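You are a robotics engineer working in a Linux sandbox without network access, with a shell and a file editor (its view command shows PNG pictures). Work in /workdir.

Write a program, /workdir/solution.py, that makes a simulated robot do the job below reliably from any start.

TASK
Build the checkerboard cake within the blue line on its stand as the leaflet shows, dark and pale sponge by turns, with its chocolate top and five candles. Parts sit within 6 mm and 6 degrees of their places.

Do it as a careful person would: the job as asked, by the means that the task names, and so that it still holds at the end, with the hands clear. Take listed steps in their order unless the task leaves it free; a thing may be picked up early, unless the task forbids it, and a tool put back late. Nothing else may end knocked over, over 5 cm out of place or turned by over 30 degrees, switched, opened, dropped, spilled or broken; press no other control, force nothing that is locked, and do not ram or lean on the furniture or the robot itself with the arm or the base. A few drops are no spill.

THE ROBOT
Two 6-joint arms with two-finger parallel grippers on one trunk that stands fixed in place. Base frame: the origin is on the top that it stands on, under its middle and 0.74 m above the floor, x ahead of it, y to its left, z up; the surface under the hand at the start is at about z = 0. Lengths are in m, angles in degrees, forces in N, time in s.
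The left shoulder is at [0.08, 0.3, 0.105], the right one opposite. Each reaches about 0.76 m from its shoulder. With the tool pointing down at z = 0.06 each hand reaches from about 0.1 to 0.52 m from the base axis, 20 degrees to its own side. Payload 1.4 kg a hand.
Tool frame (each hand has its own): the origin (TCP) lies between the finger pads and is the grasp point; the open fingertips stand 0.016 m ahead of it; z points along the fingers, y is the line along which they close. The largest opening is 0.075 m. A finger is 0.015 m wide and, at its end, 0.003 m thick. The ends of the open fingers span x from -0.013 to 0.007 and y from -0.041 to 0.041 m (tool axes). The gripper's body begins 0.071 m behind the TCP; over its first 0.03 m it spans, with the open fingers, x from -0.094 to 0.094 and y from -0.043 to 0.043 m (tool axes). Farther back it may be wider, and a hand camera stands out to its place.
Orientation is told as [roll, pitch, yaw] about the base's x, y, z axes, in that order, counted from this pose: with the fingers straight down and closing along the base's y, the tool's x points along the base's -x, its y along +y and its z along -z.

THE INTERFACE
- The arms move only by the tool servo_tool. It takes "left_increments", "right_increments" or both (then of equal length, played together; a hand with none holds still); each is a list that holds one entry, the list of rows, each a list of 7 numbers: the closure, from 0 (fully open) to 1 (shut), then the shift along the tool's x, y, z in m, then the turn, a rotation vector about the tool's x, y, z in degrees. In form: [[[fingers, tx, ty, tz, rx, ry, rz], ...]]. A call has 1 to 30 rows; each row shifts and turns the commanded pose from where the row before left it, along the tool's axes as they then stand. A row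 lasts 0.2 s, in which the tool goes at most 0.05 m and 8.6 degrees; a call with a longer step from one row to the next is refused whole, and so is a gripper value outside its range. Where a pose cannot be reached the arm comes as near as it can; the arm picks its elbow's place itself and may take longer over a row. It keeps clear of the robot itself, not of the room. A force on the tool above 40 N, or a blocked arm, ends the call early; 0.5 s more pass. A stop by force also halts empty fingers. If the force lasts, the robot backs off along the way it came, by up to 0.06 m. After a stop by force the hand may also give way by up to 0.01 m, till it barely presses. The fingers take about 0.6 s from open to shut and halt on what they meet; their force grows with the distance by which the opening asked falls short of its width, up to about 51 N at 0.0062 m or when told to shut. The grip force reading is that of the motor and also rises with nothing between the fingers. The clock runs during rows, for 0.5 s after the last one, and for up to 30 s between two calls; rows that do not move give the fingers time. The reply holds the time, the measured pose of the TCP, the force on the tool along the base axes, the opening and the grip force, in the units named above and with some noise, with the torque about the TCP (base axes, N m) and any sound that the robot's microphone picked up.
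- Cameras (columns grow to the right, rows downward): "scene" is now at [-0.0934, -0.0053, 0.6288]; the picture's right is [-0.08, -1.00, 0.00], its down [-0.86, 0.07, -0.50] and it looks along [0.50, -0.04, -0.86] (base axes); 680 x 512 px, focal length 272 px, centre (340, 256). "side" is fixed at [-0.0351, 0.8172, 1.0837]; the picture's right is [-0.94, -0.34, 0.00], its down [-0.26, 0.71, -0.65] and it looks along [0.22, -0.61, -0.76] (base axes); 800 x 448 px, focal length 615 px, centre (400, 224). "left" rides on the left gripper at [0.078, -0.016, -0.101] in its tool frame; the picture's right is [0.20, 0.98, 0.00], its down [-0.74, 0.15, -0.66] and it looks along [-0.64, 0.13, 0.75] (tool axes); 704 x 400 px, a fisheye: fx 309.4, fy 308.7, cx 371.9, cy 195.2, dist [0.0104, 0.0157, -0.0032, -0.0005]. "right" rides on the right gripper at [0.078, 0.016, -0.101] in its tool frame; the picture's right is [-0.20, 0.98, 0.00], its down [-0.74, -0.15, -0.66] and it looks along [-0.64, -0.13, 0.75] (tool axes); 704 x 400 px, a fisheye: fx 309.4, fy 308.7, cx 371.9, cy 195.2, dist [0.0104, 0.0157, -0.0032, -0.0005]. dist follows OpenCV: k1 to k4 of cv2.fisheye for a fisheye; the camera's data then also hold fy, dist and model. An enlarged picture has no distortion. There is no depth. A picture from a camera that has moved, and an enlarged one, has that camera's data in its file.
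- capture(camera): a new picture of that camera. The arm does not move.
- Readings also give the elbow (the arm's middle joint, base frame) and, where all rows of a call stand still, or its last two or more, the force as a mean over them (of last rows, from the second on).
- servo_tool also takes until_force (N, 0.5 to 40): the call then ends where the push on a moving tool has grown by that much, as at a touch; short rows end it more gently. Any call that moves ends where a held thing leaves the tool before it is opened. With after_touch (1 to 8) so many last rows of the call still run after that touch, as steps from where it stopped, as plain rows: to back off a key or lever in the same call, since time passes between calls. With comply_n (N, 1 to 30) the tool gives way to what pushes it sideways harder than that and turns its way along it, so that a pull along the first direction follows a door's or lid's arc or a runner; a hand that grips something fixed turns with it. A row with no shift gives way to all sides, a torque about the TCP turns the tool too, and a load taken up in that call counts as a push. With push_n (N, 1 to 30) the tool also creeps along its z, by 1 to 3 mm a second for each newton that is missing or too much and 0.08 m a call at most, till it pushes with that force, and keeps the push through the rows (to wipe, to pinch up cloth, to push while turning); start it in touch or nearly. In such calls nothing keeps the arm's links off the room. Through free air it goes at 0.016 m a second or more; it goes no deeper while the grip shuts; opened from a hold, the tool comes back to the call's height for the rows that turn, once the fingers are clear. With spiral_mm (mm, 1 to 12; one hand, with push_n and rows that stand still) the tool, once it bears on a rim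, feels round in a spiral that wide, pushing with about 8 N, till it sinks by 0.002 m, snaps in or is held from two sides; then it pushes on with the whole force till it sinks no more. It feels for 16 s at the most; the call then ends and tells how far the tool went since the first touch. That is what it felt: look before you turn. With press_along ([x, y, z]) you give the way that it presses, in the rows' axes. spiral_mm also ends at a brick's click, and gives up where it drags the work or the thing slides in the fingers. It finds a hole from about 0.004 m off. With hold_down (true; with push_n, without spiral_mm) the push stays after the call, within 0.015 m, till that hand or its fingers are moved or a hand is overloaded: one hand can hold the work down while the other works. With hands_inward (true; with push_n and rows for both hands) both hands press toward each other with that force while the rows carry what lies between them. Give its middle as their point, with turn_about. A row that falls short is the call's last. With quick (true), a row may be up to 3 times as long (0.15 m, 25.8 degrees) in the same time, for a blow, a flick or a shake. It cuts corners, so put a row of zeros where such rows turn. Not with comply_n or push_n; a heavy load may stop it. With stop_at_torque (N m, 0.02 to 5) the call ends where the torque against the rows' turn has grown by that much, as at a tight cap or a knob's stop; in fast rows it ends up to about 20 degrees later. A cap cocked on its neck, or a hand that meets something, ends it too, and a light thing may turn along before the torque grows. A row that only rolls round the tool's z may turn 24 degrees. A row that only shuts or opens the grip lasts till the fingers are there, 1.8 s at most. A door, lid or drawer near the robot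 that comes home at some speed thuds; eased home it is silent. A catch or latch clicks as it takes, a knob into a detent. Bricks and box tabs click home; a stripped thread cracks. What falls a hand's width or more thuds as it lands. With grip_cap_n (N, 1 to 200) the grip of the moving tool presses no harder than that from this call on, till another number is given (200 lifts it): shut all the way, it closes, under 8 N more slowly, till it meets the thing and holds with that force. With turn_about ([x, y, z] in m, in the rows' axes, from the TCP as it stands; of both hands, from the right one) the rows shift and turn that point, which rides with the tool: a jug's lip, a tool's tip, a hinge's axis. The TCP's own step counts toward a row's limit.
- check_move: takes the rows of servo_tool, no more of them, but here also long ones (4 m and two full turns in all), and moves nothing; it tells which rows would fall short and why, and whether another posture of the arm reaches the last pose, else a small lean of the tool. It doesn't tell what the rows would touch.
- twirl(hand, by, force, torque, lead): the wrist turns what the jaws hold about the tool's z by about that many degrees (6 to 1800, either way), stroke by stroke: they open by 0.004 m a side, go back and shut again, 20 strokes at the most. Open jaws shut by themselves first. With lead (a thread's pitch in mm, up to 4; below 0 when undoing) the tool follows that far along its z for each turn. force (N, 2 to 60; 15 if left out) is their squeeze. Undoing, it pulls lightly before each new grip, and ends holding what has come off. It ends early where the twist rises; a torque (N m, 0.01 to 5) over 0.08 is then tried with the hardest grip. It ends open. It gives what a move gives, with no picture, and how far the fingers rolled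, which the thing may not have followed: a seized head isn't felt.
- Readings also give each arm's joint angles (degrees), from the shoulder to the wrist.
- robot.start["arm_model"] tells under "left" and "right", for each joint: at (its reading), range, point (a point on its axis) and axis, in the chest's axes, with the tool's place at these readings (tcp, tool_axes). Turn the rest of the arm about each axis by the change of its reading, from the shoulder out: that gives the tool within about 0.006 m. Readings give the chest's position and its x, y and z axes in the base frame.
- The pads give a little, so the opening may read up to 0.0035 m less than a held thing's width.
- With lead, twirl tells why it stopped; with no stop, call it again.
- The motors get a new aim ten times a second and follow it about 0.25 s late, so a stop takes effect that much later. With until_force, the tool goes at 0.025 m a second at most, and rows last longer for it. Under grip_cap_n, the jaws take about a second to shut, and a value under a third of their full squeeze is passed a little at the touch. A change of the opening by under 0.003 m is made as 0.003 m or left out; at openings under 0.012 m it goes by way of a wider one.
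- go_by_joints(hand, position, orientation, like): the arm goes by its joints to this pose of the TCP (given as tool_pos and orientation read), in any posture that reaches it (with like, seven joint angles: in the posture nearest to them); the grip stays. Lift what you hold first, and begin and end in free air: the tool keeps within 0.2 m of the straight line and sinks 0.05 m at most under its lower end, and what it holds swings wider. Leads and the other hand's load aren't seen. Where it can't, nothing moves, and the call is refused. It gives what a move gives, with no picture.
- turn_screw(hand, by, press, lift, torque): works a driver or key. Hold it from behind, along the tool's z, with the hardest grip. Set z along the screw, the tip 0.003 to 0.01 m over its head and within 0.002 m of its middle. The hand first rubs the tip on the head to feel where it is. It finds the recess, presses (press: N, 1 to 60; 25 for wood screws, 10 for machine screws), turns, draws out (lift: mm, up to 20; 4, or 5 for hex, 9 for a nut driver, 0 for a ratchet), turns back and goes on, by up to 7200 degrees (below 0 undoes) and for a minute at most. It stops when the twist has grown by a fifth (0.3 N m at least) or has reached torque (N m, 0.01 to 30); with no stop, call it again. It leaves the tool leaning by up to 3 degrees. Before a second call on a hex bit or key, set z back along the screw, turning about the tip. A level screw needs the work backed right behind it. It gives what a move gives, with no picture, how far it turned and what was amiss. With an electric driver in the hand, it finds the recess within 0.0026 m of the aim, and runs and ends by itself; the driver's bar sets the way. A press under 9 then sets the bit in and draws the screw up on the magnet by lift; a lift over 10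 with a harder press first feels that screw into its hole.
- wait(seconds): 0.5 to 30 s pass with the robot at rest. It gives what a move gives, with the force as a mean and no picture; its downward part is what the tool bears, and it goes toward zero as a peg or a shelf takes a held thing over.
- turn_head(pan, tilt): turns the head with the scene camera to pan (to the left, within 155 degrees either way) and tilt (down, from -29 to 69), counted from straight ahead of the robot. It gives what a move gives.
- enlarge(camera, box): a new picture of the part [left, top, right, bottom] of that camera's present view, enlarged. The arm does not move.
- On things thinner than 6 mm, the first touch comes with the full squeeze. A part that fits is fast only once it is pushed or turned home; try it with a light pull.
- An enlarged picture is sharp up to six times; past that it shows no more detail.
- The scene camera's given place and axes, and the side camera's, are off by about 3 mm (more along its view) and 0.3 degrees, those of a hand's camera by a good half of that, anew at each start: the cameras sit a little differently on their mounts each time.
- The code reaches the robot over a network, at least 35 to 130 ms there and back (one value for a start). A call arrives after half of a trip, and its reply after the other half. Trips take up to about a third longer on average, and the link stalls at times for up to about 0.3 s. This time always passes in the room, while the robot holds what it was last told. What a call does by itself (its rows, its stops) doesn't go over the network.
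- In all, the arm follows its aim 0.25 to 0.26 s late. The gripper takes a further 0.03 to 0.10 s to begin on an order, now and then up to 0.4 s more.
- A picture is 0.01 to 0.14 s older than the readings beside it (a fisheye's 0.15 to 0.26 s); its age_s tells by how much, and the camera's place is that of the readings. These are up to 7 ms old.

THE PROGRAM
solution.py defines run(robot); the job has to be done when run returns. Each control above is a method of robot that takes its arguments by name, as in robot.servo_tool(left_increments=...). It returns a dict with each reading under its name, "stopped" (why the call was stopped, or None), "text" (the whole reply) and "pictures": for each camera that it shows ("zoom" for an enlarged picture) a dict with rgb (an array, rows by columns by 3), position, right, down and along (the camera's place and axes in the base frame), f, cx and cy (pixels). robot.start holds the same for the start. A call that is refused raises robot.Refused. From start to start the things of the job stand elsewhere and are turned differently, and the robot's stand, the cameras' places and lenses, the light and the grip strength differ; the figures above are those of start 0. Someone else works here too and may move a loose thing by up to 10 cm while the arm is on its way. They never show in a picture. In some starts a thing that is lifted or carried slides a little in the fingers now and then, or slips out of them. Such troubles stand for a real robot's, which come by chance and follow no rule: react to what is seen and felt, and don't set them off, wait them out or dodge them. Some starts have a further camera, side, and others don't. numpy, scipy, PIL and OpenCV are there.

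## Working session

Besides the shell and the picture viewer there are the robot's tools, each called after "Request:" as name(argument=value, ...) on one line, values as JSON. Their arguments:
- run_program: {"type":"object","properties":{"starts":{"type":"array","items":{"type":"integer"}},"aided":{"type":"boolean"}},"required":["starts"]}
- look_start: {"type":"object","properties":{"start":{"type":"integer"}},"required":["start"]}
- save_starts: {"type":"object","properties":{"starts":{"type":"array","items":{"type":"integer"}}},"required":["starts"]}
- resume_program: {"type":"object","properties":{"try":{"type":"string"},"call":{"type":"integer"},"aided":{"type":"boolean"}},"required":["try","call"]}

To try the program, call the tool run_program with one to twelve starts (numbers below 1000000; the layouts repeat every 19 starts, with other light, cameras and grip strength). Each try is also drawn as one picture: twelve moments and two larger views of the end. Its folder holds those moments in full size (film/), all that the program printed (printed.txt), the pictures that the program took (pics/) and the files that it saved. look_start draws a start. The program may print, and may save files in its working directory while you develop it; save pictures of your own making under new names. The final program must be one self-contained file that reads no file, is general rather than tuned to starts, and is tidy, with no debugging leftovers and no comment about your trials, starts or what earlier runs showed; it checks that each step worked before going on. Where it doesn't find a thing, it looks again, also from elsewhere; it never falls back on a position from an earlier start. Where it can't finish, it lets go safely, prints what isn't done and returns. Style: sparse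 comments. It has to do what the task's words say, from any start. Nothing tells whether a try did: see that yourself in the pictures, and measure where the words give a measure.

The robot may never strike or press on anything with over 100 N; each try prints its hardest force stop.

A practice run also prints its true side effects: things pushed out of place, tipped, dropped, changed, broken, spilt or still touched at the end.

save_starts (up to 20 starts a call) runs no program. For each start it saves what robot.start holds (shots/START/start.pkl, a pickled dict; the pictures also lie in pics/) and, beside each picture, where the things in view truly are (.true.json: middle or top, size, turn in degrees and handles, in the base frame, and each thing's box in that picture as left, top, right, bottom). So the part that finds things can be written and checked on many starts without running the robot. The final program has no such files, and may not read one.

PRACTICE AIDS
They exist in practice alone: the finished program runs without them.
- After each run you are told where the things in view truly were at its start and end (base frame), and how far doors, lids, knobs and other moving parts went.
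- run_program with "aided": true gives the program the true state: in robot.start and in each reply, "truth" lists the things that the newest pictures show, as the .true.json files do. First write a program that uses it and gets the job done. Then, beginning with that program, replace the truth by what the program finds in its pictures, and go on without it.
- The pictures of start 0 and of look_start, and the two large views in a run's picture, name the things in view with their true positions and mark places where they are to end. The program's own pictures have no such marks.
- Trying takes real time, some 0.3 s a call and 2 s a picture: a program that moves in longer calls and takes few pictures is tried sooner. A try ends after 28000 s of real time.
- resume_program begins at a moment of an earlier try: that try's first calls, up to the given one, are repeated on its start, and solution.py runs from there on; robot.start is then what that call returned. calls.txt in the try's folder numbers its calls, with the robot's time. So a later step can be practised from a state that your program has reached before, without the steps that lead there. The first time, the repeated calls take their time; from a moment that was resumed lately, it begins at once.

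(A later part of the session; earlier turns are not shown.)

View /workdir/runs/053_start178/film.png

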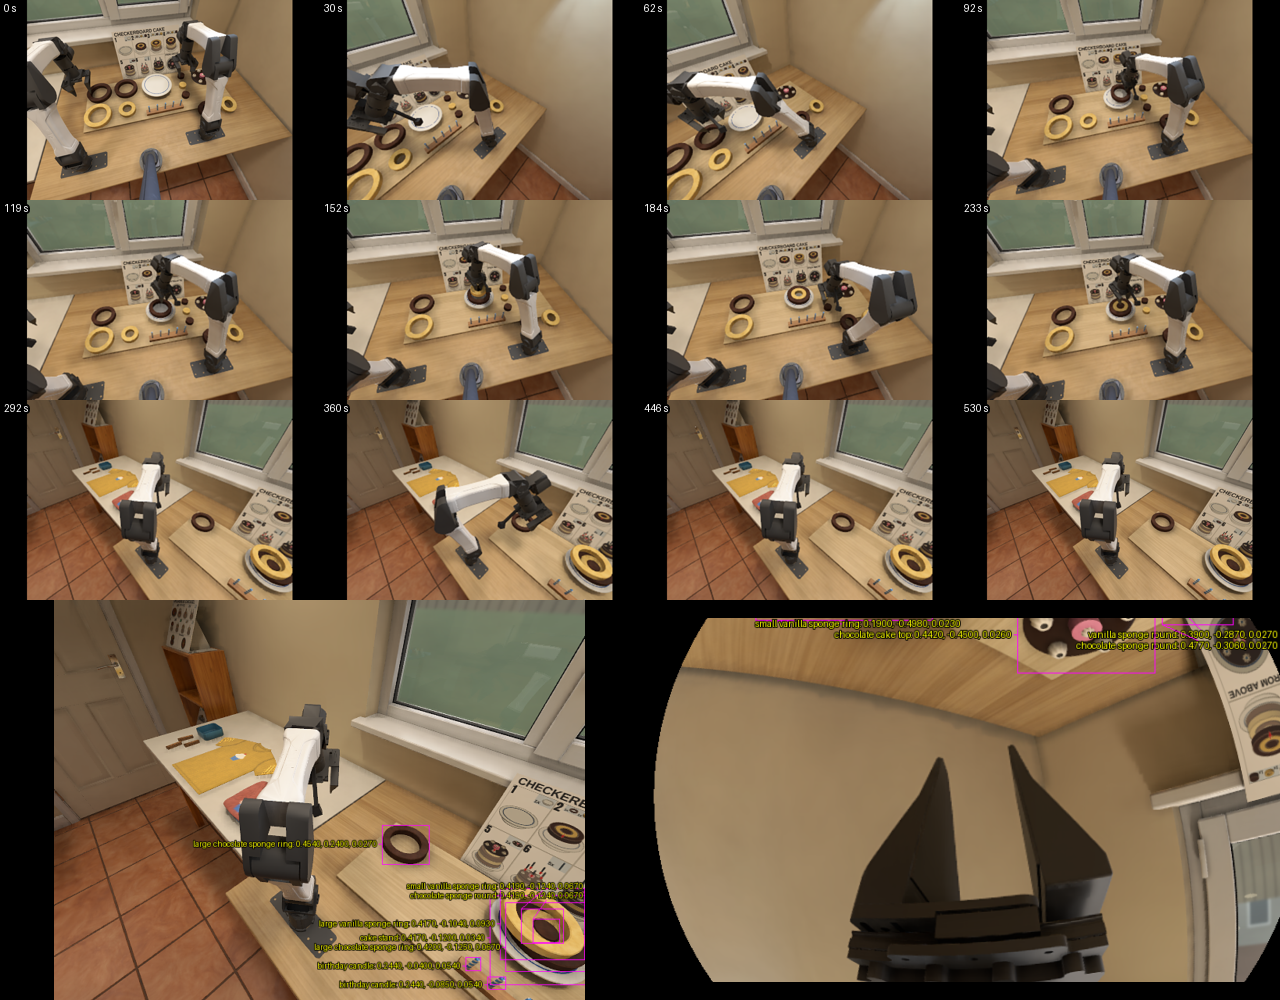

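```bash
cd /workdir && cat src/e_baker.py src/z_run.py
```

```text
# ---------------------------------------------------------------- the job

# Where the pads lie (from the axis, over the foot); opening on the way in, on the part, as asked and to let go; force.
Hold = namedtuple('Hold', 'side height ready width asked free force')
HOLDS = {'large': Hold(0.06035, 0.0085, 0.043, 0.0233, 0., 0.033, 9.),  # by the wall
         'small': Hold(0., 0.0105, 0.012, 0.030, 0.035, 0.018, 200.),  # from inside, with the fingers' backs
         'round': Hold(0., 0.0195, 0.066, 0.0468, 0., 0.053, 2.5),  # by the upper half, which stays above the ring
         'top': Hold(0., 0.0145, 0.058, 0.038, 0., 0.048, 6.),
         'candle': Hold(0., 0.048, 0.03, 0.0078, 0., 0.02, 8.)}
# A small ring that is only moved about on the board can also be taken by its wall.
WALL = Hold(0.036, 0.012, 0.043, 0.0235, 0., 0.033, 7.)
# Heights over a part's place: where it is lined up, then the stops on its way down. It is let go at the last.
STOPS = {'large': (0.007, -0.001), 'small': (0.033, 0.016, 0.001), 'round': (0.031, 0.016), 'top': (0.008, -0.003),
         'candle': (0.025, 0.01, 0.003)}
EASE = {'large': (0., 0.002), 'small': (0., 0.002), 'round': (0.0015, 0.00066), 'top': (0., 0.002), 'candle': (0.0006, 0.0012)}
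NESTED = ('small', 'round', 'candle')
LIFT = 0.04
SPINS = np.arange(-180, 180, 12)
Plan = namedtuple('Plan', 'cost arm thing hold grip')


class Baker(Table):
    """Plans the grips and moves the parts."""

    def __init__(self, robot):
        super().__init__(robot)
        # For the next part: the tool's poses that have failed, and how far from the aim it has ended each time.
        self.failed, self.misses = [], []

    @contextmanager
    def trying(self, tool):
        """Remembers this pose of the tool if the step fails, so that the next plan prefers another."""
        self.failed.append(tool)
        yield
        self.failed.pop()

    def grips(self, kind, goal):
        """Ways to hold this kind of part, as (hold, tool pose in the part's axes, cost)."""
        for hold in [HOLDS[kind]] + [WALL] * (kind == 'small' and bool(goal.p[2] < PLATE_Z - LAYER)):
            for side in {hold.side, -hold.side}:
                for lean in range(0, 48, 4):
                    yield hold, Pose([0, side, hold.height], attitude(0, lean)) * Pose(-PAD), ((lean - 12) / 14) ** 2

    def approach(self, arm, thing, pose, grip, spins, width, watched=False):
        """The easiest spin of the grip about the thing at this pose, as (cost, grip), or None."""
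        options, points, spare = [], arm.points(width), -1 if arm.held else 3
        if thing.kind == 'small':
            points = points[(norm(grip.at(points)[:, :2]) > thing.radius) | (grip.at(points)[:, 2] > LAYER)]
        for spin in spins:
            tool = pose.spun(spin) * grip
            if abs(wrap(heading(tool.axis - tool.R[:, 0]) - heading(pose.p - arm.foot))) < 110:
                joints = [arm.solve(tool, spare), arm.solve(tool.shifted(LIFT * pose.axis), spare - 1.5)]
                if joints[0] is not None and joints[1] is not None:
                    parallax = angle(pose.p - self.head['position'], pose.p - tool.at(arm.lens.p))
                    cost = ((joints[0][4:] / [25, 60]) ** 2).sum() + 2 * ramp(joints[0][2], 65, 35)
                    cost += 2 * sum(norm(tool.p - other.p) < 0.03 and norm(turn_vector(tool.R.T @ other.R)) < 0.45
                                    for other in self.failed)
                    options.append((cost + 2 * watched * ramp(parallax, 28, 8), tool, joints))
        best, tips, rest = None, points[points[:, 2] > -0.04], points[points[:, 2] <= -0.04]
        for cost, tool, joints in sorted(options, key=lambda option: option[0]):
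            if best and cost > best[0]:
                break
            play = min(map(arm.leeway, joints))
            # The fingertips work just above a surface. The rest of the hand is known less well and keeps farther off.
            room = min(self.room(tool.at(tips) + 0.01 * UP, thing), self.room(tool.at(rest), thing) - 0.005)
            cost += (max(0.011 - room, 0) / 0.0032) ** 2 + 8 * ramp(play, 0.03, 0.008) ** 2
            if (not best or cost < best[0]) and play > 0.008 and self.room(tool.at(points), thing) > 0.001:
                best = cost, pose.inverse() * tool
        return best

    def arrival(self, arm, thing, hold, grip, goal):
        """The easiest way to stand at the goal with the thing in this grip, as (cost, grip), or None."""
        spins = np.arange(5) * 72 if thing.kind == 'top' else SPINS
        return self.approach(arm, thing, goal, grip, spins, max(hold.free, hold.width), thing.kind != 'small')

    def overhang(self, thing):
        """The shift that gets a thing out from under the stand's plate."""
        away = (thing.pose.p - self.stand.pose.p) * [1, 1, 0]
        depth = PLATE_R + thing.radius + 0.006 - norm(away)
        return unit(away) * max(depth, 0) * (thing.pose.p[2] < PLATE_Z - LAYER)

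    def plan(self, thing, goal):
        """The easiest way to bring the thing to this goal in one go."""
        plans = [Plan(np.inf, None, thing, None, None)]
        for arm, other in zip(self.arms, self.arms[::-1]):
            crowding = 10 * ramp(norm(thing.pose.p - other.foot), 0.18, 0.14)
            for hold, grip, cost in self.grips(thing.kind, goal):
                pick = self.approach(arm, thing, thing.pose, grip, SPINS, max(hold.ready, hold.width))
                place = pick and self.arrival(arm, thing, hold, pick[1], goal.shifted(0.008 * unit(goal.p - arm.foot)))
                if place:
                    cost += pick[0] + place[0] + crowding + (not arm.sightings) + 2 * self.overhang(thing).any()
                    plans.append(Plan(cost, arm, thing, hold, pick[1]))
        return min(plans, key=lambda plan: plan.cost)

    def free_spots(self, thing, apart=0.03):
        """Places on the board where the thing would fit, the nearest and roomiest first."""
        rows = self.home.p[0] + np.arange(thing.radius - 0.2, 0.04, 0.01)
        grid = ground_points(rows, np.arange(self.ends[0], self.ends[-1] + 0.005, 0.01), BOARD_Z).reshape(-1, 3)
        gaps = np.min([norm((grid - other.pose.p)[:, :2]) - other.radius for other in self.others(thing) + self.fixed], 0)
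        gaps -= thing.radius
        spots = []
        for i in np.argsort(norm(grid - thing.pose.p) + 6 * np.maximum(0.03 - gaps, 0)):
            if gaps[i] > 0.005 and all(norm(grid[i] - spot.p) > apart for spot in spots):
                spots.append(Pose(grid[i]))
        return spots

    def route(self, thing, goal):
        """The easiest way to the goal, as (cost, plan, the spot where the thing is put down on the way, or None)."""
        direct = self.plan(thing, goal)
        routes = [(direct.cost, direct, None)]
        for spot in self.free_spots(thing, 0.07)[:10] if direct.cost > 6 else []:
            first = self.plan(thing, spot)
            if first.arm:
                pose, thing.pose = thing.pose, spot
                routes.append((first.cost + self.plan(thing, goal).cost + 3, first, spot))
                thing.pose = pose
        return min(routes, key=lambda route: route[0])

    def locate(self, arm, thing, tilt, first=False):
        """Measures a thing where it is expected."""
        guess, shift = thing, 0.003 if thing.kind == 'candle' else 0.008
        views = arm.look(*[thing] * (thing.kind == 'candle' and not first))
        if thing.kind == 'candle' and first:
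            for _, seen in upright_candles(views[0], thing.pose.p, 0.02, thing.pose.p[2])[:1]:
                guess = seen
        fit = fit_part(views, guess, self.others(thing), shift, tilt)
        note('  locate', thing, fit.quality, fit.count, (fit.pose.p - thing.pose.p) * 1e3, np.degrees(fit.pose.axis[:2]), fit.spread[:3] * 1e3, miss(fit.things[0]))  #dev
        if fit.quality < 0.45 or fit.count < 25:
            raise Trouble(f'the {thing} is not where it was')
        R = align(thing.pose.axis, fit.pose.axis) @ thing.pose.R
        thing.pose = fit.pose if thing.kind == 'top' else Pose(fit.pose.p, R)

    def watch(self, arm, *also):
        """Pictures of the held part. A candle is too slim to be measured without enlarging."""
        return arm.look(*[arm.load, *also] * (arm.held.kind == 'candle'))

    def check_hold(self, arm, views, first=False, sunk=False):
        """Measures how the thing sits in the fingers, in which it may have slid or swung.

        Too little is seen of a part that has sunk into its hole to search for it: it is only followed.
        """
        kind, by_wall = arm.held.kind, arm.hold.side > 0
        good = 0.6 if kind in ('top', 'candle') else 0.7

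        def attempt(change, shift, tilt, wind=True):
            held = arm.held.put(arm.pose * Pose(PAD) * change * Pose(-PAD) * arm.held.pose)
            return fit_part(views, held, self.others(), shift, tilt, arm.pose, arm.squash, wind)

        steady = kind in ('round', 'candle') and not first
        fit = attempt(Pose(0 * UP), *((0.0006, 2.) if steady else (0.002, 4.)), first)
        if not sunk and (fit.quality < good or norm(fit.pose.p - arm.load.pose.p) > (0.0008 if steady else 0.002)):
            sag = -0.005 * arm.pose.R[2]
            droop = np.array([np.sign(arm.held.pose.p[1]), 0, 0] if by_wall else [0, 1, 0])
            angles = (0, 10, 25, 45, 70, 90) if by_wall else (0, 8, -8, 20, -20, 35, -35)
            fits = [attempt(Pose(sag * (a == 0 or by_wall), turn(np.radians(a) * droop)), 0.003, 8.) for a in angles]
            note('  slid?', fit.quality, fit.count, [(round(f.quality, 2), int(f.count)) for f in fits])  #dev
            best = max(fits, key=lambda fit: fit.quality ** 2 * fit.count)
            fit = best if best.quality ** 2 * best.count > 1.15 * fit.quality ** 2 * fit.count else fit
        note('  held', fit.quality, fit.count, (arm.pose.local(fit.pose.p) - arm.held.pose.p) * 1e3, np.degrees(fit.pose.axis[:2]), fit.spread[:3] * 1e3, arm.width * 1e3, fit.squash, miss(fit.things[0]))  #dev
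        if (fit.quality < 0.5 * good or fit.count < 15) and not (sunk and kind == 'round'):
            raise Trouble(f'the {arm.held} is not seen in the hand')
        arm.held.pose, arm.squash = arm.pose.inverse() * fit.pose, fit.squash

    def holding(self, arm):
        width = arm.hold.width
        return abs(arm.width - width) < 0.0037 if arm.hold.asked else 0.6 * width - 0.0012 < arm.width < width + 0.004

    def reach_for(self, arm, thing, hold, grip):
        """Brings the open fingers around the thing."""
        tilt = 6. if thing.kind == 'small' or thing.pose.axis[2] < 0.9999 else 1.5 if thing.kind == 'candle' else 0.7
        arm.closure = 1 - hold.ready / OPEN
        self.travel(arm, arm.reach((thing.pose * grip).shifted(LIFT * thing.pose.axis)))
        _, stand = self.sight_cake(quality=0.6, count=50)
        if stand and norm(stand.p - self.stand.pose.p) > 0.025:
            raise Trouble('the stand has been moved')
        self.locate(arm, thing, tilt, True)
        for height in (0.026, 0, 0):
            arm.settle((thing.pose * grip).shifted(height * thing.pose.axis), 0.0012 + height / 20)
            self.locate(arm, thing, tilt)
            off = norm(arm.pose.p - thing.pose.at(grip.p))
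            if off < 0.0025:
                break
        if off > (0.007 if hold.asked else 0.005):
            raise Trouble(f'the fingers are not around the {thing}')

    def pick(self, arm, thing, hold, grip):
        self.reach_for(arm, thing, hold, grip)
        if thing.kind == 'round':
            # Jaws that come from far are too fast at the touch, and dent it.
            arm.fingers(hold.width + 0.008, 200.)
        for extra in range(6):
            arm.fingers(hold.asked, hold.force + extra)
            # The top is heavy: it slides out unless its knob is seen to give by 5 mm.
            if thing.kind != 'top' or arm.width < hold.width - 0.005:
                break
        if thing.kind == 'large':
            # Left at the closing force, the jaws creep on and make the ring oval for good.
            arm.fingers(hold.asked, hold.force - 2)
        note('  gripped', arm.width * 1e3, Log.me.last[arm.side + '_grip_force'])  #dev
        self.loose.remove(thing)
        self.stray = None
        arm.hold, arm.held, arm.bias = hold, thing.put(arm.pose.inverse() * thing.pose), np.zeros(3)
        arm.squash = None if hold.asked or thing.kind == 'candle' else min(arm.width / hold.width, 0.92)
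        if not self.holding(arm):
            raise Trouble(f'the fingers missed the {thing}')
        if self.overhang(thing).any():
            arm.move(arm.tool(arm.aim).shifted(self.overhang(thing) + 0.003 * UP), 0.004)
        arm.move(arm.tool(arm.aim).shifted(0.03 * thing.pose.axis))
        self.check_hold(arm, self.watch(arm), True)
        pad, meant = arm.held.pose.local(PAD), grip.at(PAD)
        note('  slid', (norm(pad[:2]) - norm(meant[:2])) * 1e3, (pad[2] - meant[2]) * 1e3)  #dev
        if np.hypot(norm(pad[:2]) - norm(meant[:2]), pad[2] - meant[2]) > 0.008 and thing.kind != 'candle':
            raise Trouble(f'the {thing} has slid in the fingers')

    def release(self, arm):
        """Lets go, backs off and returns the thing at the pose where it was left."""
        thing = arm.load
        if thing.kind in ('large', 'top'):
            # Jaws that are barely open keep it in line while it springs back.
            arm.fingers(arm.hold.width + 0.0015)
        arm.fingers(arm.hold.free)
        self.back_off(arm)
        return thing

    def back_off(self, arm):
        arm.held = None
        arm.play(arm.steps([arm.raised(arm.aim, arm.pose.p[2] + h) for h in (0.018, 0.035)], 0.012))

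    def set_down(self, arm, spots):
        """Puts the held thing on the first of these spots that the hand can reach, as level as it can."""
        grip = arm.held.pose.inverse()
        tilt = align(UP, arm.load.pose.axis)
        for share in (0, 0.3, 0.6, 1):
            for spot in spots:
                thing = arm.held.put(Pose(spot.p, turn(share * turn_vector(tilt))))
                goal = thing.pose.shifted((spot.p[2] - thing.hull()[:, 2].min()) * UP)
                way = self.arrival(arm, arm.held, arm.hold, grip, goal.shifted(0.003 * UP))
                if way:
                    self.travel(arm, arm.reach((goal * way[1]).shifted(0.03 * UP)))
                    with suppress(Trouble):
                        self.check_hold(arm, self.watch(arm))
                    arm.ease((spot.p[2] - arm.load.hull()[:, 2].min()) * UP, pace=0.003)
                    thing = self.release(arm)
                    level = align(thing.pose.axis, UP) @ thing.pose.R
                    self.loose.append(thing.put(Pose(np.r_[thing.pose.p[:2], spot.p[2]], level)))
                    return
        raise Trouble(f'there is no place to put the {arm.held} down')

    def sockets(self):
        """The candles' places, the farthest first."""
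        ray = min((self.home.p - arm.foot for arm in self.arms), key=norm)
< truncated lines 252-273 >
...l', 'top'):
            fit = Fit(views, [last], hiding + self.others(last), LEVEL, 0.01, COARSE[1:])
            note('  last', fit.quality, fit.count, (fit.pose.p - last.pose.p) * 1e3, 'rel', self.stand.pose.local(fit.pose.p) * 1e3, heading(fit.pose.R[:, 0]), fit.spread[:3] * 1e3, miss(fit.things[0]))  #dev
            if fit.quality > 0.4:
                self.move_cake(fit.pose, self.cake.index(last))

    def top_layer(self):
        """The sponges that are open to view."""
        return self.cake[(len(self.cake) - 2) // 3 * 3 + 1:] if 1 < len(self.cake) < 11 else []

    def drift(self):
        """How far the next part is expected to spring aside when it is let go: what its last two tries agree on."""
        return np.median(([0 * UP] * 2 + self.misses)[-2:] + [0 * UP], 0)

    def seat(self, view, fresh=False):
        """Adds the next part to the cake if the picture shows it in its place."""
        kind, tone = PARTS[len(self.cake) - 1]
        goal, nested = self.goal(), kind in NESTED
        shift = np.array([0.0003, 0.0003, 0.005] if nested else [0.004, 0.004, 0.0006])
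        fit = fit_part([view], Thing(kind, tone, goal), self.others(), shift, 3.)
        off = goal.local(fit.pose.p)
        askew = max(angle(fit.pose.axis, goal.axis), abs(heading(goal.R.T @ fit.pose.R[:, 0])) * (kind == 'top'))
        self.cake.append(fit.things[0].put(Pose(goal.at(off * [1, 1, 0]), align(fit.pose.axis, goal.axis) @ fit.pose.R)))
        shares = [colour_share(view, part, self.others(part)) for part in self.top_layer()]
        note('  seat', fit.quality, fit.count, off * 1e3, askew, np.array(shares) * 100, miss(fit.things[0]))  #dev
        if fresh:
            self.misses.append(((fit.pose.p - goal.p) * [1, 1, 0] + self.drift()) * (fit.quality > 0.5 and not nested))
        # The play of the inner parts adds to a large ring's offset, so it is held to a closer limit.
        limit = 0.004 if nested else min((0.0018 if kind == 'large' else 0.0024) + 0.0004 * len(self.misses), 0.0042)
        placed = norm(off) < limit and askew < (6 if nested else 3)
        if placed and fit.quality > (0.25 if nested else 0.5) and min(shares, default=1) > 0.9:
            self.failed, self.misses = [], []
            return True
        self.cake.pop()
        return False

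    def find_place(self, views, load):
        """Where the pictures show the place for this held part."""
        self.check_cake(views, [load])
        if load.kind == 'candle':
            fit = Fit(views[-1:], [Thing('hole', None, self.goal())], [load, *self.cake[11:]], LEVEL / 2, 0.01, FINE[2:])
            note('  hole', fit.quality, fit.count, (fit.pose.p - self.goal().p) * 1e3)  #dev
            if fit.quality > 0.5 and fit.count > 20:
                return fit.pose
        return self.goal().shifted(-self.drift())

    def measure(self, arm, sunk=False):
        """The poses of the held part and of its place, from one and the same view."""
        views = self.watch(arm, Thing('hole', None, self.goal()))
        self.check_hold(arm, views, sunk=sunk)
        load = arm.load.put(squashed(arm.pose, arm.squash or 1) * arm.load.pose)
        return arm.load.pose, self.find_place(views, load).shifted(-arm.bias)

    def cross_check(self, arm, held, goal, resting=False):
        """Corrects the place by a picture from the head, above all along the hand camera's line of sight."""
        view, record = self.close_up(), [thing.pose for thing in self.cake]
        load = arm.held.put(squashed(arm.pose, arm.squash or 1) * held)
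        with suppress(Trouble):
            shift = self.find_place([view], load).p - goal.p
            seen = arm.held.put(held.shifted(shift))
            for _ in range(2):
                fit = fit_part([view], seen, self.others(), 0.002, 0.5, arm.pose.shifted(shift), arm.squash)
                seen = fit.things[0]
            ray, sight = unit(held.p - view.eye), unit(held.p - arm.pose.at(arm.lens.p))
            across = np.eye(3) - np.outer(ray, ray)
            gap = np.r_[across @ (seen.pose.p - held.p - shift), resting * (goal.p - held.p)[2]]
            known = np.vstack([across, resting * UP])
            doubt = np.outer(sight, sight) + np.eye(3) * {'top': 1., 'large': 0.4}.get(load.kind, 0.02)
            step = doubt @ known.T @ np.linalg.solve(known @ doubt @ known.T + 0.015 * np.eye(4), gap)
            note('  cross', fit.quality, fit.count, 'gap', gap * 1e3, 'step', step * 1e3, 'parallax', angle(ray, sight), fit.squash)  #dev
            if fit.quality > 0.5 and fit.count > 25 and norm(arm.bias + step) < (0.01 if load.kind == 'top' else 0.006):
                arm.bias, goal = arm.bias + step, goal.shifted(-step)
        for thing, pose in zip(self.cake, record):
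            thing.pose = pose
        return goal

    def line_up(self, arm, hover):
        kind = arm.held.kind
        within = 0.0007 if kind in ('round', 'candle') else 0.0009
        for attempt in range(8):
            held, goal = self.measure(arm)
            if attempt == 1 and kind != 'small':
                goal = self.cross_check(arm, held, goal)
            error = goal.local(held.p) - hover * UP
            R = goal.spun(72 * round(heading(held.R[:, 0]) / 72)).R if kind == 'top' else align(held.axis, goal.axis) @ held.R
            askew = np.degrees(norm(turn_vector(held.R.T @ R)))
            note(' error', error * 1e3, askew, true_rel(arm.load, self))  #dev
            if attempt and norm(error[:2]) < within * (1 + attempt / 6) and abs(error[2]) < 0.003 and askew < 1.5 + attempt / 6:
                return held, goal
            arm.settle(Pose(goal.at(hover * UP), R) * arm.held.pose.inverse(), 0.8 * within)
        raise Trouble(f'the {arm.held} cannot be lined up')

    def lower(self, arm, held, goal, attempt):
        """Lowers the lined-up part and tells whether it can be let go there."""
        kind = arm.held.kind
        _, *stops = STOPS[kind]
        for stop in stops + 2 * stops[-1:]:
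            height = stop
            if kind == 'round':
                # The fingertips must be able to open above the ring.
                tips = held.local(arm.pose.at(arm.points(arm.width)))[:, 2].min()
                height = max(stop, LAYER + 0.004 - tips)
                if height > stop + 0.004:
                    raise Trouble(f'the {arm.held} is held too low')
            arm.ease(goal.at(height * UP) - held.p, *EASE[kind])
            try:
                held, goal = self.measure(arm, kind in NESTED)
            except Trouble:
                return False
            if kind == 'top':
                # The top hides nearly all of the cake from the hand.
                goal = self.cross_check(arm, held, goal, resting=True)
            *aside, above = goal.local(held.p) - height * UP
            tilt = angle(held.axis, goal.axis)
            note(' down', (goal.local(held.p) - height * UP) * 1e3, tilt, height * 1e3, true_rel(arm.load, self))  #dev
            if norm(aside) > (0.003 if kind in NESTED else 0.0016 + 0.0006 * attempt):
                return False
            if above > 0.006 or tilt > (2.6 if kind == 'round' else 6):
                return False
            if stop == stops[-1] and -0.003 < above < {'round': 0.002, 'top': 0.005}.get(kind, 0.0035):
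                return True
        return False

    def confirm(self, arm, thing):
        """Looks whether the part that the hand has just left lies in its place."""
        self.loose.append(thing)
        view = self.inspect(arm, self.goal().p)
        self.loose.remove(thing)
        self.check_cake([view], [thing.put(self.goal())])
        if not self.seat(view, True):
            raise Trouble(f'the {thing} has not stayed in its place')

    def place(self, arm):
        hover, *stops = STOPS[arm.held.kind]
        goal = self.goal()
        way = self.arrival(arm, arm.held, arm.hold, arm.held.pose.inverse(), goal.shifted((max(stops[-1], 0) + 0.003) * UP))
        if not way:
            raise Trouble(f'the {arm.held} cannot be put in its place as it is held')
        with self.trying(goal * way[1]):
            self.travel(arm, arm.reach((goal * way[1]).shifted((hover + 0.018) * UP)))
            for attempt in range(4):
                if self.lower(arm, *self.line_up(arm, hover), attempt):
                    break
                lift = hover + 0.004 - self.goal().local(arm.load.pose.p)[2]
                arm.move(arm.tool(arm.aim).shifted(max(lift, 0.005) * UP))
            else:
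                raise Trouble(f'the {arm.held} does not go down into its place')
        self.confirm(arm, self.release(arm))

    def prepare(self, plan):
        """Gets the other arm out of the way and tells whether the plan stands, which it does not after a calibration."""
        if not plan.arm:
            raise Trouble(f'no {plan.thing} is within reach')
        for arm in self.arms:
            if arm is not plan.arm:
                self.park(arm)
        if plan.arm.sightings:
            return True
        self.calibrate(plan.arm)
        return False

    def jammed(self, thing):
        aside = norm(self.goal().local(thing.pose.at(LAYER / 2 * UP))[:2])
        return thing.kind in ('small', 'round') and aside < 0.008 and angle(thing.pose.axis, UP) > 6

    def nudge(self, thing):
        """Presses lightly on the high edge of a part that is jammed askew in its ring, so that it drops in."""
        shift = (0.009 - thing.radius) * unit(thing.pose.axis * [1, 1, 0]) + 0.02 * UP
        mark = Thing('round', thing.tone, self.goal().shifted(shift))
        self.loose.remove(thing)
        plan = self.plan(mark, mark.pose)
        self.loose.append(thing)
        note('PLAN nudge', plan.cost, shift * 1e3)  #dev
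        if self.prepare(plan):
            arm, plan.arm.closure = plan.arm, 1.
            self.travel(arm, arm.reach((mark.pose * plan.grip).shifted(LIFT * UP)))
            self.check_cake(arm.look(), [thing])
            arm.settle((self.goal() * Pose(shift) * plan.grip).shifted(0.026 * UP), 0.002)
            arm.ease(-0.026 * UP)
            self.back_off(arm)
            self.loose.remove(thing)
            self.stray = None
            self.confirm(arm, thing)

    def add(self):
        """Fetches the next part and puts it in its place, or on a spot from where it can be put there."""
        if self.stray and self.jammed(self.stray) and len(self.misses) < 4:
            return self.nudge(self.stray)
        part = Thing(*PARTS[len(self.cake) - 1], self.goal())
        goal = part.pose.shifted(max(STOPS[part.kind][-1], 0) * UP)
        things = [self.stray] if self.stray else [thing for thing in self.loose if str(thing) == str(part)]
        if not things:
            raise Trouble(f'no {part} is to be seen')
        cost, plan, spot = min((self.route(thing, goal) for thing in things), key=lambda route: route[0])
        note('PLAN', plan.thing, plan.arm and plan.arm.side, cost, 'lean', plan.arm and angle(plan.grip.axis, -UP), 'wall' * (plan.hold == WALL), spot and spot.p)  #dev
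        if self.prepare(plan):
            with self.trying(plan.thing.pose * plan.grip):
                self.pick(plan.arm, plan.thing, plan.hold, plan.grip)
            if spot:
                self.set_down(plan.arm, [spot])
            else:
                self.place(plan.arm)

    def free_hands(self):
        for arm in self.arms:
            if arm.held and self.holding(arm):
                self.set_down(arm, self.free_spots(arm.load))
            elif arm.held:
                self.release(arm)
            elif arm.pose.p[2] < 0.08:
                self.back_off(arm)

    def find_stray(self, view):
        """The next part, if it lies on the stand or on the cake, but not in its place."""
        kind, tone = PARTS[len(self.cake) - 1]
        goal = self.goal().p
        feet = goal[2] + LAYER * np.array([0.5, 1] if kind in NESTED else [0])
        for fit in detect(view, kind, tone, goal, 0.08, feet, self.cake, 3, 12.):
            thing = fit.things[0]
            note('  stray?', fit.quality, fit.count, (fit.pose.p - goal) * 1e3, angle(fit.pose.axis, UP), miss(thing))  #dev
            if abs(fit.pose.p[2] - feet[0]) < 0.03 and (kind == 'top' or colour_share(view, thing, self.cake) > 0.8):
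                flat = angle(fit.pose.axis, UP) < 4 and (kind not in NESTED or abs(fit.pose.p[2] - feet[-1]) < 0.015)
                return thing.put(levelled(fit.pose, view.eye, feet[-1])) if flat else thing

    def review(self):
        """Compares the record of the cake with a close picture from the head."""
        view = self.close_up()
        self.loose, self.stray = [], None
        with suppress(Trouble):
            self.check_cake([view], [])
        self.move_cake(levelled(self.stand.pose, view.eye, PLATE_Z))
        if len(self.cake) > 10:
            candles = [Thing('candle', None, socket) for socket in self.sockets()]
            note('  review', [round(float(blue_share(view, c)), 2) for c in candles], self.offset(self.cake[10]) * 1e3)  #dev
            self.cake[11:] = [candle for candle in candles if blue_share(view, candle) > 0.25]
            if self.cake[11:] or self.offset(self.cake[10]) < 0.005:
                return
            self.cake.pop()
        if self.seat(view):
            return
        self.stray = self.find_stray(view)
        for part in self.top_layer():
            share = colour_share(view, part, self.others(part) + [self.stray] * bool(self.stray))
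            note('  review', part, share)  #dev
            if share < 0.5 and not self.stray:
                del self.cake[self.cake.index(part):]
                self.stray = self.find_stray(view)
                break

    def take_stock(self):
        """Frees the hands and finds out how things stand."""
        self.free_hands()
        self.find_cake()
        self.review()
        if not self.done:
            self.survey()

    @property
    def done(self):
        return len(self.cake) > len(PARTS)
def run(robot):
    baker, rounds = Baker(robot), []
    while len(rounds) < 30 and rounds.count(len(baker.cake)) < 7:
        try:
            baker.take_stock()
            if baker.done:
                astray = ', '.join(str(part) for part in baker.cake[1:11] if baker.offset(part) > 0.006)
                print(f'Not done, as they lie off centre: {astray}.' if astray else 'The cake is finished.')
                return
            while not baker.done:
                baker.add()
        except (Trouble, robot.Refused) as trouble:
            print(f'Setback: {trouble}.')
        rounds.append(len(baker.cake))
    try:
        baker.free_hands()
        for arm in baker.arms:
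            baker.park(arm)
    except (Trouble, robot.Refused) as trouble:
        print(f'The hands could not be cleared: {trouble}.')
    print('Not done:', ', '.join(str(Thing(*part, None)) for part in PARTS[len(baker.cake) - 1:]) or 'the last check')
```

```bash
cd /workdir && cat src/d_table.py; sed -n 250,276p src/e_baker.py
```

```text
# ---------------------------------------------------------------- the table

LAYERS = [[('large', a), ('small', b), ('round', a)] for a, b in (('dark', 'pale'), ('pale', 'dark'), ('dark', 'pale'))]
PARTS = [*LAYERS[0], *LAYERS[1], *LAYERS[2], ('top', 'dark')] + [('candle', None)] * 5


class Table:
    """Keeps the map of the table and moves the arms over it."""

    def __init__(self, robot):
        self.robot = robot
        self.arms = [Arm(robot, side) for side in ('right', 'left')]
        self.head = robot.start['pictures']['scene']
        self.gain = white_balance(View(self.head), 0.)
        self.cake = [Thing('stand', None, Pose([0.42, -0.15, PLATE_Z]))]
        self.fixed = [Thing('post', None, Pose(p)) for p in (0 * UP, *(arm.foot for arm in self.arms))]
        self.loose, self.stray = [], None
        # The board is laid out around the place where the stand is first seen, and reaches as far as the parts lie.
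        self.home, self.ends = None, []

    @property
    def stand(self):
        return self.cake[0]

    def others(self, *skip):
        return [thing for thing in self.loose + self.cake if thing not in skip]

    def room(self, points, *skip):
        """The least distance of these points from the board, the leaflet and all things but the skipped ones."""
        x, _, z = points.T
        middle = (self.home or self.stand.pose).p[0]
        gaps = [z.min(), np.hypot(np.maximum(middle - 0.21 - x, 0), np.maximum(z - BOARD_Z, 0)).min(),
                (middle + np.minimum(0.13 + 0.55 * z, 0.2) - x).min()]
        for thing in self.others(*skip) + self.fixed:
            near = points[norm(points[:, :2] - thing.pose.p[:2]) < thing.radius + 0.08]
            gaps += [thing.gap(near).min()] if len(near) else []
        return min(gaps)

    def travel(self, arm, goal, margin=0.02):
        """Takes the hand to these joint angles, over whatever lies between."""
        points = arm.points(arm.width)
        if arm.held:
            points = np.vstack([points, arm.held.hull()])
        low = min(arm.tool(q).p[2] for q in (arm.aim, goal))
        best = None
        for level in np.arange(low, 0.32, 0.015):
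            ends = [arm.raised(q, level) for q in (arm.aim, goal)]
            count = int(abs(ends[1] - ends[0]).max() / 2) + 2
            gap = min(self.room(arm.tool(q).at(points)) for q in np.linspace(*ends, count))
            if best is None or gap > best[0]:
                best = gap, ends
            if gap >= margin + 0.015 * bool(arm.held):
                break
        arm.play(arm.steps([*best[1], goal], 0.02 if arm.held else 0.035))

    def park(self, arm, swing=40., reach=0.27):
        """Holds the hand high, turned outward by `swing` degrees."""
        swing *= np.sign(arm.foot[1])
        pose = Pose(arm.foot, turn(UP * np.radians(swing))) * Pose([reach, 0, 0.23], attitude(0, 38))
        goal = arm.solve(pose, -2)
        if abs(goal - arm.aim).max() > 6:
            self.travel(arm, goal, 0.04 if self.home else 0.15)

    def scene(self, centre, span):
        """An enlarged picture from the head of the place within `span` of `centre`."""
        ray = centre - self.head['position']
        self.robot.turn_head(pan=float(heading(ray)), tilt=float(min(angle(ray, ray * [1, 1, 0]), 68)))
        half = min(self.head['f'] * span / norm(ray), 330)
        cx, cy = self.head['cx'], self.head['cy']
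        box = [int(v) for v in (cx - half, cy - 0.75 * half, cx + half, cy + 0.75 * half)]
        view = View(self.robot.enlarge(camera='scene', box=box)['pictures']['zoom'], self.gain)
        view.cover([block for arm in self.arms for block in arm.blocks()])
        return view

    def missing(self):
        wanted = PARTS[len(self.cake) - 1:]
        for thing in self.loose:
            wanted.remove((thing.kind, thing.tone))
        return wanted

    def inspect(self, arm, point, twist=0.):
        """A picture of this point from the hand, held well above it."""
        ray = (point - arm.foot) * [1, 1, 0]
        height = max(0.16, max(thing.hull()[:, 2].max() for thing in self.cake) + 0.07)
        for reach in np.arange(np.clip(norm(ray) - 0.035, 0.28, 0.45), 0.2, -0.02):
            for lean in range(16, 50, 4):
                goal = arm.solve(Pose(arm.foot + unit(ray) * reach + height * UP, attitude(heading(ray) + twist, lean)))
                if goal is not None:
                    self.travel(arm, goal, 0.035)
                    return arm.look()[0]
        raise Trouble(f'the {arm.side} hand cannot get a view')

    def fit_cake(self, views, place, hiding=(), shift=0.005, most=None):
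        """Fits the outside of the cake, or of its lowest parts, thought to stand level at this place, to the pictures."""
        level, from_hand = Pose(place) * self.stand.pose.inverse(), views[0].dist is not None
        outer, inner = [], list(hiding)
        for thing in self.cake:
            fitted = thing.kind in ('stand', 'large') or thing.kind == 'top' and from_hand
            (outer if fitted and len(outer) != most else inner).append(thing.put(level * thing.pose))
        return Fit(views, outer, inner, shift, 0.7)

    def move_cake(self, pose, first=0):
        """Records a new pose for one part of the cake, which takes the later ones along."""
        motion = pose * self.cake[first].pose.inverse()
        for thing in self.cake[first:]:
            thing.pose = motion * thing.pose

    def follow_layers(self, view):
        """Records where the layers are if they have been pushed out of line."""
        for ring in self.cake[1:10:3]:
            fit = Fit([view], [ring], self.others(ring), 2.5 * LEVEL, 0.01)
            note('  layer', fit.quality, fit.count, (fit.pose.p - ring.pose.p) * 1e3)  #dev
            if fit.quality > 0.5 and fit.count > 30 and norm(fit.pose.p - ring.pose.p) > 0.0025:
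                self.move_cake(fit.pose, self.cake.index(ring))

    def offset(self, part):
        return norm(self.stand.pose.local(part.pose.p)[:2])

    def close_up(self):
        return self.scene(self.stand.pose.p + 0.055 * UP, 0.155)

    def sight_cake(self, aside=0., quality=0.4, count=80):
        """One look for the stand from the head. Gives the picture and the stand's pose, or None."""
        centre = np.array([0.38, self.stand.pose.p[1] + aside, PLATE_Z])
        view = self.scene(centre, 0.28)
        places = [self.stand.pose.p] + [p for _, p in candidates(view, 'stand', None, centre, 0.25, PLATE_Z, 3)]
        fit = max((self.fit_cake([view], place, (), 0.015, most) for place in places for most in (None, 2)),
                  key=lambda fit: fit.quality * (fit.count > count))
        note('  stand', fit.quality, fit.count, fit.pose.p * 1e3, miss(fit.things[0]))  #dev
        return view, levelled(fit.pose, view.eye, PLATE_Z) if fit.quality > quality and fit.count > count else None

    def find_cake(self):
        """Finds the stand, and what is on it, moving the arms out of the line of sight if need be."""
        for swing in (40, 0, -30):
            for arm in self.arms:
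                self.park(arm, swing)
            for aside in (0, 0.3, -0.3, 0.6):
                view, pose = self.sight_cake(aside)
                if pose:
                    self.move_cake(pose)
                    self.follow_layers(view)
                    self.gain, self.home = white_balance(view, pose.p[1]), self.home or pose
                    return
        raise Trouble('the stand is nowhere to be seen')

    def outlooks(self):
        """Ever new pictures of the board, each with its middle: from the head past the arms, and at last from the hands."""
        middle, left = np.array([0.32, self.stand.pose.p[1], 0.02]), np.array([0, 0.3, 0])
        for centre in (middle, middle + left, middle - left):
            yield self.scene(centre, 0.28), centre
        for arm, centre in zip(self.arms, (middle - left, middle + left)):
            for place in ((-50, 0.42), (0, 0.27)):
                self.park(arm, *place)
                yield self.scene(centre, 0.28), centre
        for arm, other in zip(self.arms, self.arms[::-1]):
            for y in (-0.2, 0, 0.2):
                if self.missing():
                    self.park(other)
                    centre = np.array([0.42, arm.foot[1] + y, 0.02])
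                    yield self.inspect(arm, centre), centre

    def scan(self, view, centre):
        """The loose parts in one picture, as (score, thing)."""
        view.cover([thing.hull() for thing in self.cake + [self.stray] if thing])
        found = []
        for kind, tone in set(PARTS[len(self.cake) - 1:]):
            if kind == 'candle':
                for score, thing in upright_candles(view, centre, 0.25, RACK_Z):
                    fit = fit_part([view], thing, self.cake, 0.002, 1.)
                    note('  candle?', thing.pose.p * 1e3, score, fit.quality, fit.count)  #dev
                    found += [(100 * score, thing)] * bool(fit.quality > 0.4 and fit.count > 20)
                continue
            for fit in detect(view, kind, tone, centre, 0.25, [BOARD_Z], self.cake):
                pose = fit.pose
                if angle(pose.axis, UP) < 5:
                    pose = levelled(pose, view.eye, BOARD_Z if pose.p[0] > self.home.p[0] - 0.232 else 0.)
                if self.room(pose.p[None] + 0.03 * UP) > 0 and abs(fit.pose.p[2] - 0.015) < 0.035:
                    found.append((fit.quality * fit.count * (2 if kind == 'round' else 1), fit.things[0].put(pose)))
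        return found

    def survey(self):
        """Maps the loose parts anew, looking till all have been seen well."""
        self.loose, found = [], [(1e4, self.stray)] * bool(self.stray)
        for arm in self.arms:
            self.park(arm)
        for view, centre in self.outlooks():
            self.loose = []
            seen = self.scan(view, centre)
            # What the hands see is placed less well, and only fills gaps.
            found += seen if view.dist is None else [(score / 5, thing) for score, thing in seen if score > 60]
            weakest = 1000
            for score, thing in sorted(found, key=lambda f: -f[0]):
                apart = all(norm((thing.pose.p - other.pose.p)[:2]) > 0.7 * max(thing.radius + other.radius, 0.03)
                            for other in self.loose)
                if apart and (thing.kind, thing.tone) in self.missing():
                    self.loose.append(thing)
                    weakest = min(weakest, score)
            note('survey', centre, len(self.missing()), weakest)  #dev
            if not self.missing() and weakest > 60:
                break
        for arm in self.arms:
            self.park(arm)
        self.ends = self.ends or sorted(thing.pose.p[1] for thing in self.others())
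        self.fixed += [Thing('holder', None, thing.pose) for thing in self.loose if thing.kind == 'candle'
                       and all(norm(thing.pose.p - other.pose.p) > 0.01 for other in self.fixed)]
        for t in self.loose: note(' ', t, t.pose.p * 1e3, angle(t.pose.axis, UP), miss(t))  #dev

    def calibrate(self, arm):
        """Compares what the hand's camera sees of the larger things with the map, from several poses."""
        marks = [self.stand] + [thing for thing in self.loose if thing.kind != 'candle' and thing.pose.axis[2] > 0.9999]
        large = sorted((mark for mark in marks if mark.radius > 0.06), key=lambda m: norm(m.pose.p - arm.foot))[:3]
        marks += self.cake[1:11:3][-1:]
        views, spare = [], [(large[0], twist) for twist in (0, -40, 40)]
        for mark, twist in [(mark, twist) for mark in large for twist in (-25, 25)] + spare:
            if (mark, twist) in spare and len(arm.sightings) > 4:
                break
            view = self.inspect(arm, mark.pose.p, twist)
            views.append(view)
            span = 0.025 if len(arm.sightings) > 3 else 0.06
            for thing in marks:
                if angle(thing.pose.p - view.eye, view.pose.axis) < 40:
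                    feet = thing.pose.p[2] + np.array([0, -0.25, 0.25]) * span
                    fits = detect(view, thing.kind, thing.tone, thing.pose.p, span, feet, self.others(thing), 1)
                    if fits and fits[0].quality > 0.6 and fits[0].count > 50:
                        seen = view.pose.inverse() * fits[0].pose
                        arm.sightings.append((arm.q, seen, thing.pose.p, 0.006 + 3 * fits[0].spread[3:5].max()))
                        note('  learn', thing, fits[0].quality, fits[0].count, (fits[0].pose.p - thing.pose.p) * 1e3, np.degrees(fits[0].pose.axis[:2]))  #dev
            arm.learn()
        arm.find_tips(views)
        arm.learn()
        note('calibrated', arm.side, arm.error * np.repeat([1, 1e3], [6, 3]))  #dev
        if len(arm.sightings) < 3:
            arm.sightings = []
            raise Trouble(f'the {arm.side} hand camera does not find the parts')
        """The candles' places, the farthest first."""
        ray = min((self.home.p - arm.foot for arm in self.arms), key=norm)
        feet = self.cake[10].pose.at(HOLES[np.argsort(-HOLES @ ray)] - HOLE_DEPTH * UP)
        return [Pose(foot, self.stand.pose.R) for foot in feet]

    def goal(self):
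        """Where the next part belongs."""
        index, level = len(self.cake) - 1, self.stand.pose.R
        kind = PARTS[index][0]
        if kind == 'candle':
            return next(s for s in self.sockets() if all(norm(s.p - candle.pose.p) > 0.02 for candle in self.cake[11:]))
        centred = self.stand.pose * Pose(index // 3 * LAYER * UP)
        return centred.towards(Pose(self.cake[-1].pose.p, level), {'small': 0.7, 'round': 1}.get(kind, 0))

    def check_cake(self, views, hiding):
        """Measures where the cake is, and where the part that takes the next one lies within it."""
        fit = self.fit_cake(views, self.stand.pose.p, hiding)
        note('  cake', fit.quality, fit.count, (fit.pose.p - self.stand.pose.p) * 1e3, np.degrees(fit.pose.axis[:2]), fit.spread[:3] * 1e3, miss(fit.things[0]))  #dev
        if fit.quality > 0.4:
            self.move_cake(fit.pose)
        elif not any(thing.kind == 'top' for thing in hiding) or fit.count > 40 * fit.quality:
            raise Trouble('the cake is not where it was')
        last = self.cake[:11][-1]
        if last.kind in ('large', 'small', 'top'):
            fit = Fit(views, [last], hiding + self.others(last), LEVEL, 0.01, COARSE[1:])
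            note('  last', fit.quality, fit.count, (fit.pose.p - last.pose.p) * 1e3, 'rel', self.stand.pose.local(fit.pose.p) * 1e3, heading(fit.pose.R[:, 0]), fit.spread[:3] * 1e3, miss(fit.things[0]))  #dev
            if fit.quality > 0.4:
```

```bash
cd /workdir && sed -n 120,152p runs/053_start178/calls.txt; ls runs/053_start178/pics | grep png | sed -n 25,75p | tr '\n' ' '; cat dev/mont.py; cat build.py; cat dev/lib.py | head -80
```

```text
120 227.1 s servo_tool
121 227.2 s capture
122 228.9 s servo_tool
123 230.8 s servo_tool
124 232.8 s servo_tool
125 232.9 s capture
126 237.8 s servo_tool
127 238.9 s turn_head
128 239.0 s enlarge
129 239.2 s capture
130 242.1 s servo_tool
131 242.2 s capture
132 245.7 s servo_tool
133 245.8 s capture
134 249.4 s servo_tool
135 250.8 s servo_tool
136 252.2 s servo_tool
137 254.0 s servo_tool
138 254.1 s capture
139 261.0 s servo_tool
140 265.4 s servo_tool
141 265.4 s capture
142 270.6 s servo_tool
143 272.1 s servo_tool
144 273.8 s servo_tool
145 275.7 s servo_tool
146 281.5 s servo_tool
147 282.6 s turn_head
148 282.7 s enlarge
149 284.4 s turn_head
150 284.5 s enlarge
151 286.4 s turn_head
152 286.5 s enlarge
066_right.png 068_zoom.png 070_right.png 073_right.png 079_right.png 082_zoom.png 083_right.png 087_right.png 091_right.png 096_right.png 099_right.png 105_right.png 107_right.png 110_right.png 112_right.png 116_right.png 120_zoom.png 121_right.png 123_right.png 125_right.png 131_right.png 133_right.png 138_right.png 140_zoom.png 144_right.png 147_right.png 152_right.png 155_zoom.png 156_right.png 158_right.png 161_right.png 166_right.png 170_right.png 178_zoom.png 180_zoom.png 182_zoom.png 184_zoom.png 189_zoom.png 191_zoom.png 193_zoom.png 195_zoom.png 200_zoom.png 202_zoom.png 204_zoom.png 206_zoom.png 211_zoom.png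 213_zoom.png 215_zoom.png 217_zoom.png 221_zoom.png 223_zoom.png import sys, cv2, numpy as np
def mont(ims, cols, out, w=None):
    ims=[cv2.imread(i) if isinstance(i,str) else i for i in ims]
    if w: ims=[cv2.resize(i,(w,int(i.shape[0]*w/i.shape[1])),interpolation=cv2.INTER_AREA) for i in ims]
    H=max(i.shape[0] for i in ims); W=max(i.shape[1] for i in ims)
    ims=[np.pad(i,((0,H-i.shape[0]),(0,W-i.shape[1]),(0,0))) for i in ims]
    while len(ims)%cols: ims.append(np.zeros_like(ims[0]))
    cv2.imwrite(out,np.vstack([np.hstack(ims[i:i+cols]) for i in range(0,len(ims),cols)]))
if __name__=='__main__':
    import glob
    d=glob.glob(f'/workdir/runs/{sys.argv[1]}*')[0]
    mont([glob.glob(f'{d}/pics/{int(n):03d}_*.png')[0] for n in sys.argv[4:]],int(sys.argv[2]),'/workdir/pics/a.png',int(sys.argv[3]) or None)
import glob, sys, re, os
parts = [open(f).read().strip('\n') for f in sorted(glob.glob('/workdir/src/[a-y]_*.py'))]
mode = sys.argv[1] if len(sys.argv) > 1 else 'final'
if mode == 'final':
    text = '\n\n\n'.join(parts + [open('/workdir/src/z_run.py').read().strip('\n')]) + '\n'
    text = ''.join(l for l in text.splitlines(True) if not l.rstrip().endswith('#dev'))
else:
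    text = '\n\n\n'.join(parts + [open('/workdir/dev/hooks.py').read(), open(f'/workdir/dev/{mode}.py').read()])
    if len(sys.argv) > 2:
        import pickle, base64
        f = open(glob.glob(f'/workdir/runs/{sys.argv[2]}*/log.pkl')[0], 'rb'); states = []
        try:
            while True:
                e = pickle.load(f)
                if e[1] == 'note:state': states.append((e[0], e[2]['state']))
        except EOFError: pass
        print([(n, len(s['cake']) - 1) for n, s in states])
        text += f'RESUME = {base64.b64encode(pickle.dumps(dict(states)[int(sys.argv[3])]))!r}\n'
text = text.replace('__MOST__', os.environ.get('MOST', '8')).replace('__UNTIL__', os.environ.get('UNTIL', '99'))
open('/workdir/solution.py', 'w').write(text)
compile(text, 'solution.py', 'exec'); print(mode, text.count('\n'), 'lines')
import glob, json, pickle, sys
exec("\n".join(open(f).read() for f in sorted(glob.glob("/workdir/src/[a-y]_*.py"))+["/workdir/dev/hooks.py"]))
np.set_printoptions(precision=2,suppress=True,linewidth=200)
from mont import mont
def loadpic(f):
    if isinstance(f, tuple): f = glob.glob(f'/workdir/runs/{f[0]:03d}*/pics/{f[1]:03d}_*.png')[0]
    d = json.load(open(f[:-4] + '.json')); d['rgb'] = cv2.imread(f)[..., ::-1].copy(); return d
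def draw(view, things, others=(), im=None, k=1):
    if im is None:
        im = view.rgb[..., ::-1].copy(); im[view.free == 0] = im[view.free == 0] // 2 + np.uint8([40, 0, 0])
        im = cv2.resize(im, None, fx=k, fy=k, interpolation=cv2.INTER_CUBIC)
    d = match(view, things, others, 0.001)
    uv = view.project(d[:, :3]); e = ((uv - d[:, 3:5]) * d[:, 5:7]).sum(1)
    for u, c, r in zip(uv, d[:, 7], e):
        cv2.circle(im, tuple(np.int32(np.round(((u + .5) * k - .5) * 16))), 14, (0, 255, 0) if c > .5 and abs(r) < 1 else (0, 0, 255), -1, cv2.LINE_AA, 4)
    return im
NAMES={'birthday candle':('candle',None),'cake stand':('stand',None),'chocolate cake top':('top','dark'),'chocolate sponge round':('round','dark'),'vanilla sponge round':('round','pale'),'large chocolate sponge ring':('large','dark'),'large vanilla sponge ring':('large','pale'),'small chocolate sponge ring':('small','dark'),'small vanilla sponge ring':('small','pale')}
def truth(s):
    th={}
    for f in glob.glob(f'/workdir/shots/{s}/pics/*.true.json'):
        for t in json.load(open(f))['things']: th[(t['name'],tuple(t['centre']))]=t
    return list(th.values())
class Fake:
    Refused=Exception
    def __init__(s,n): s.start=pickle.load(open(f'/workdir/shots/{n%19}/start.pkl','rb'))
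    def wait(s,**k): return s.start
    def capture(s,**k): return s.start
def load(d):
    out = []
    with open(rundir(d) + '/log.pkl', 'rb') as f:
        while True:
            try: out.append(pickle.load(f))
            except EOFError: return out
def rundir(d): return sorted(glob.glob(f'/workdir/runs/{d}') or glob.glob(f'/workdir/runs/{d}*'))[0]
def pics(d): return sorted(glob.glob(rundir(d)+'/pics/*.png'),key=lambda f:(int(f.split('/')[-1].split('_')[0]),f))
def states(run):
    return [(e[0], e[2]['state']) for e in load(run) if e[1] == 'note:state']
```

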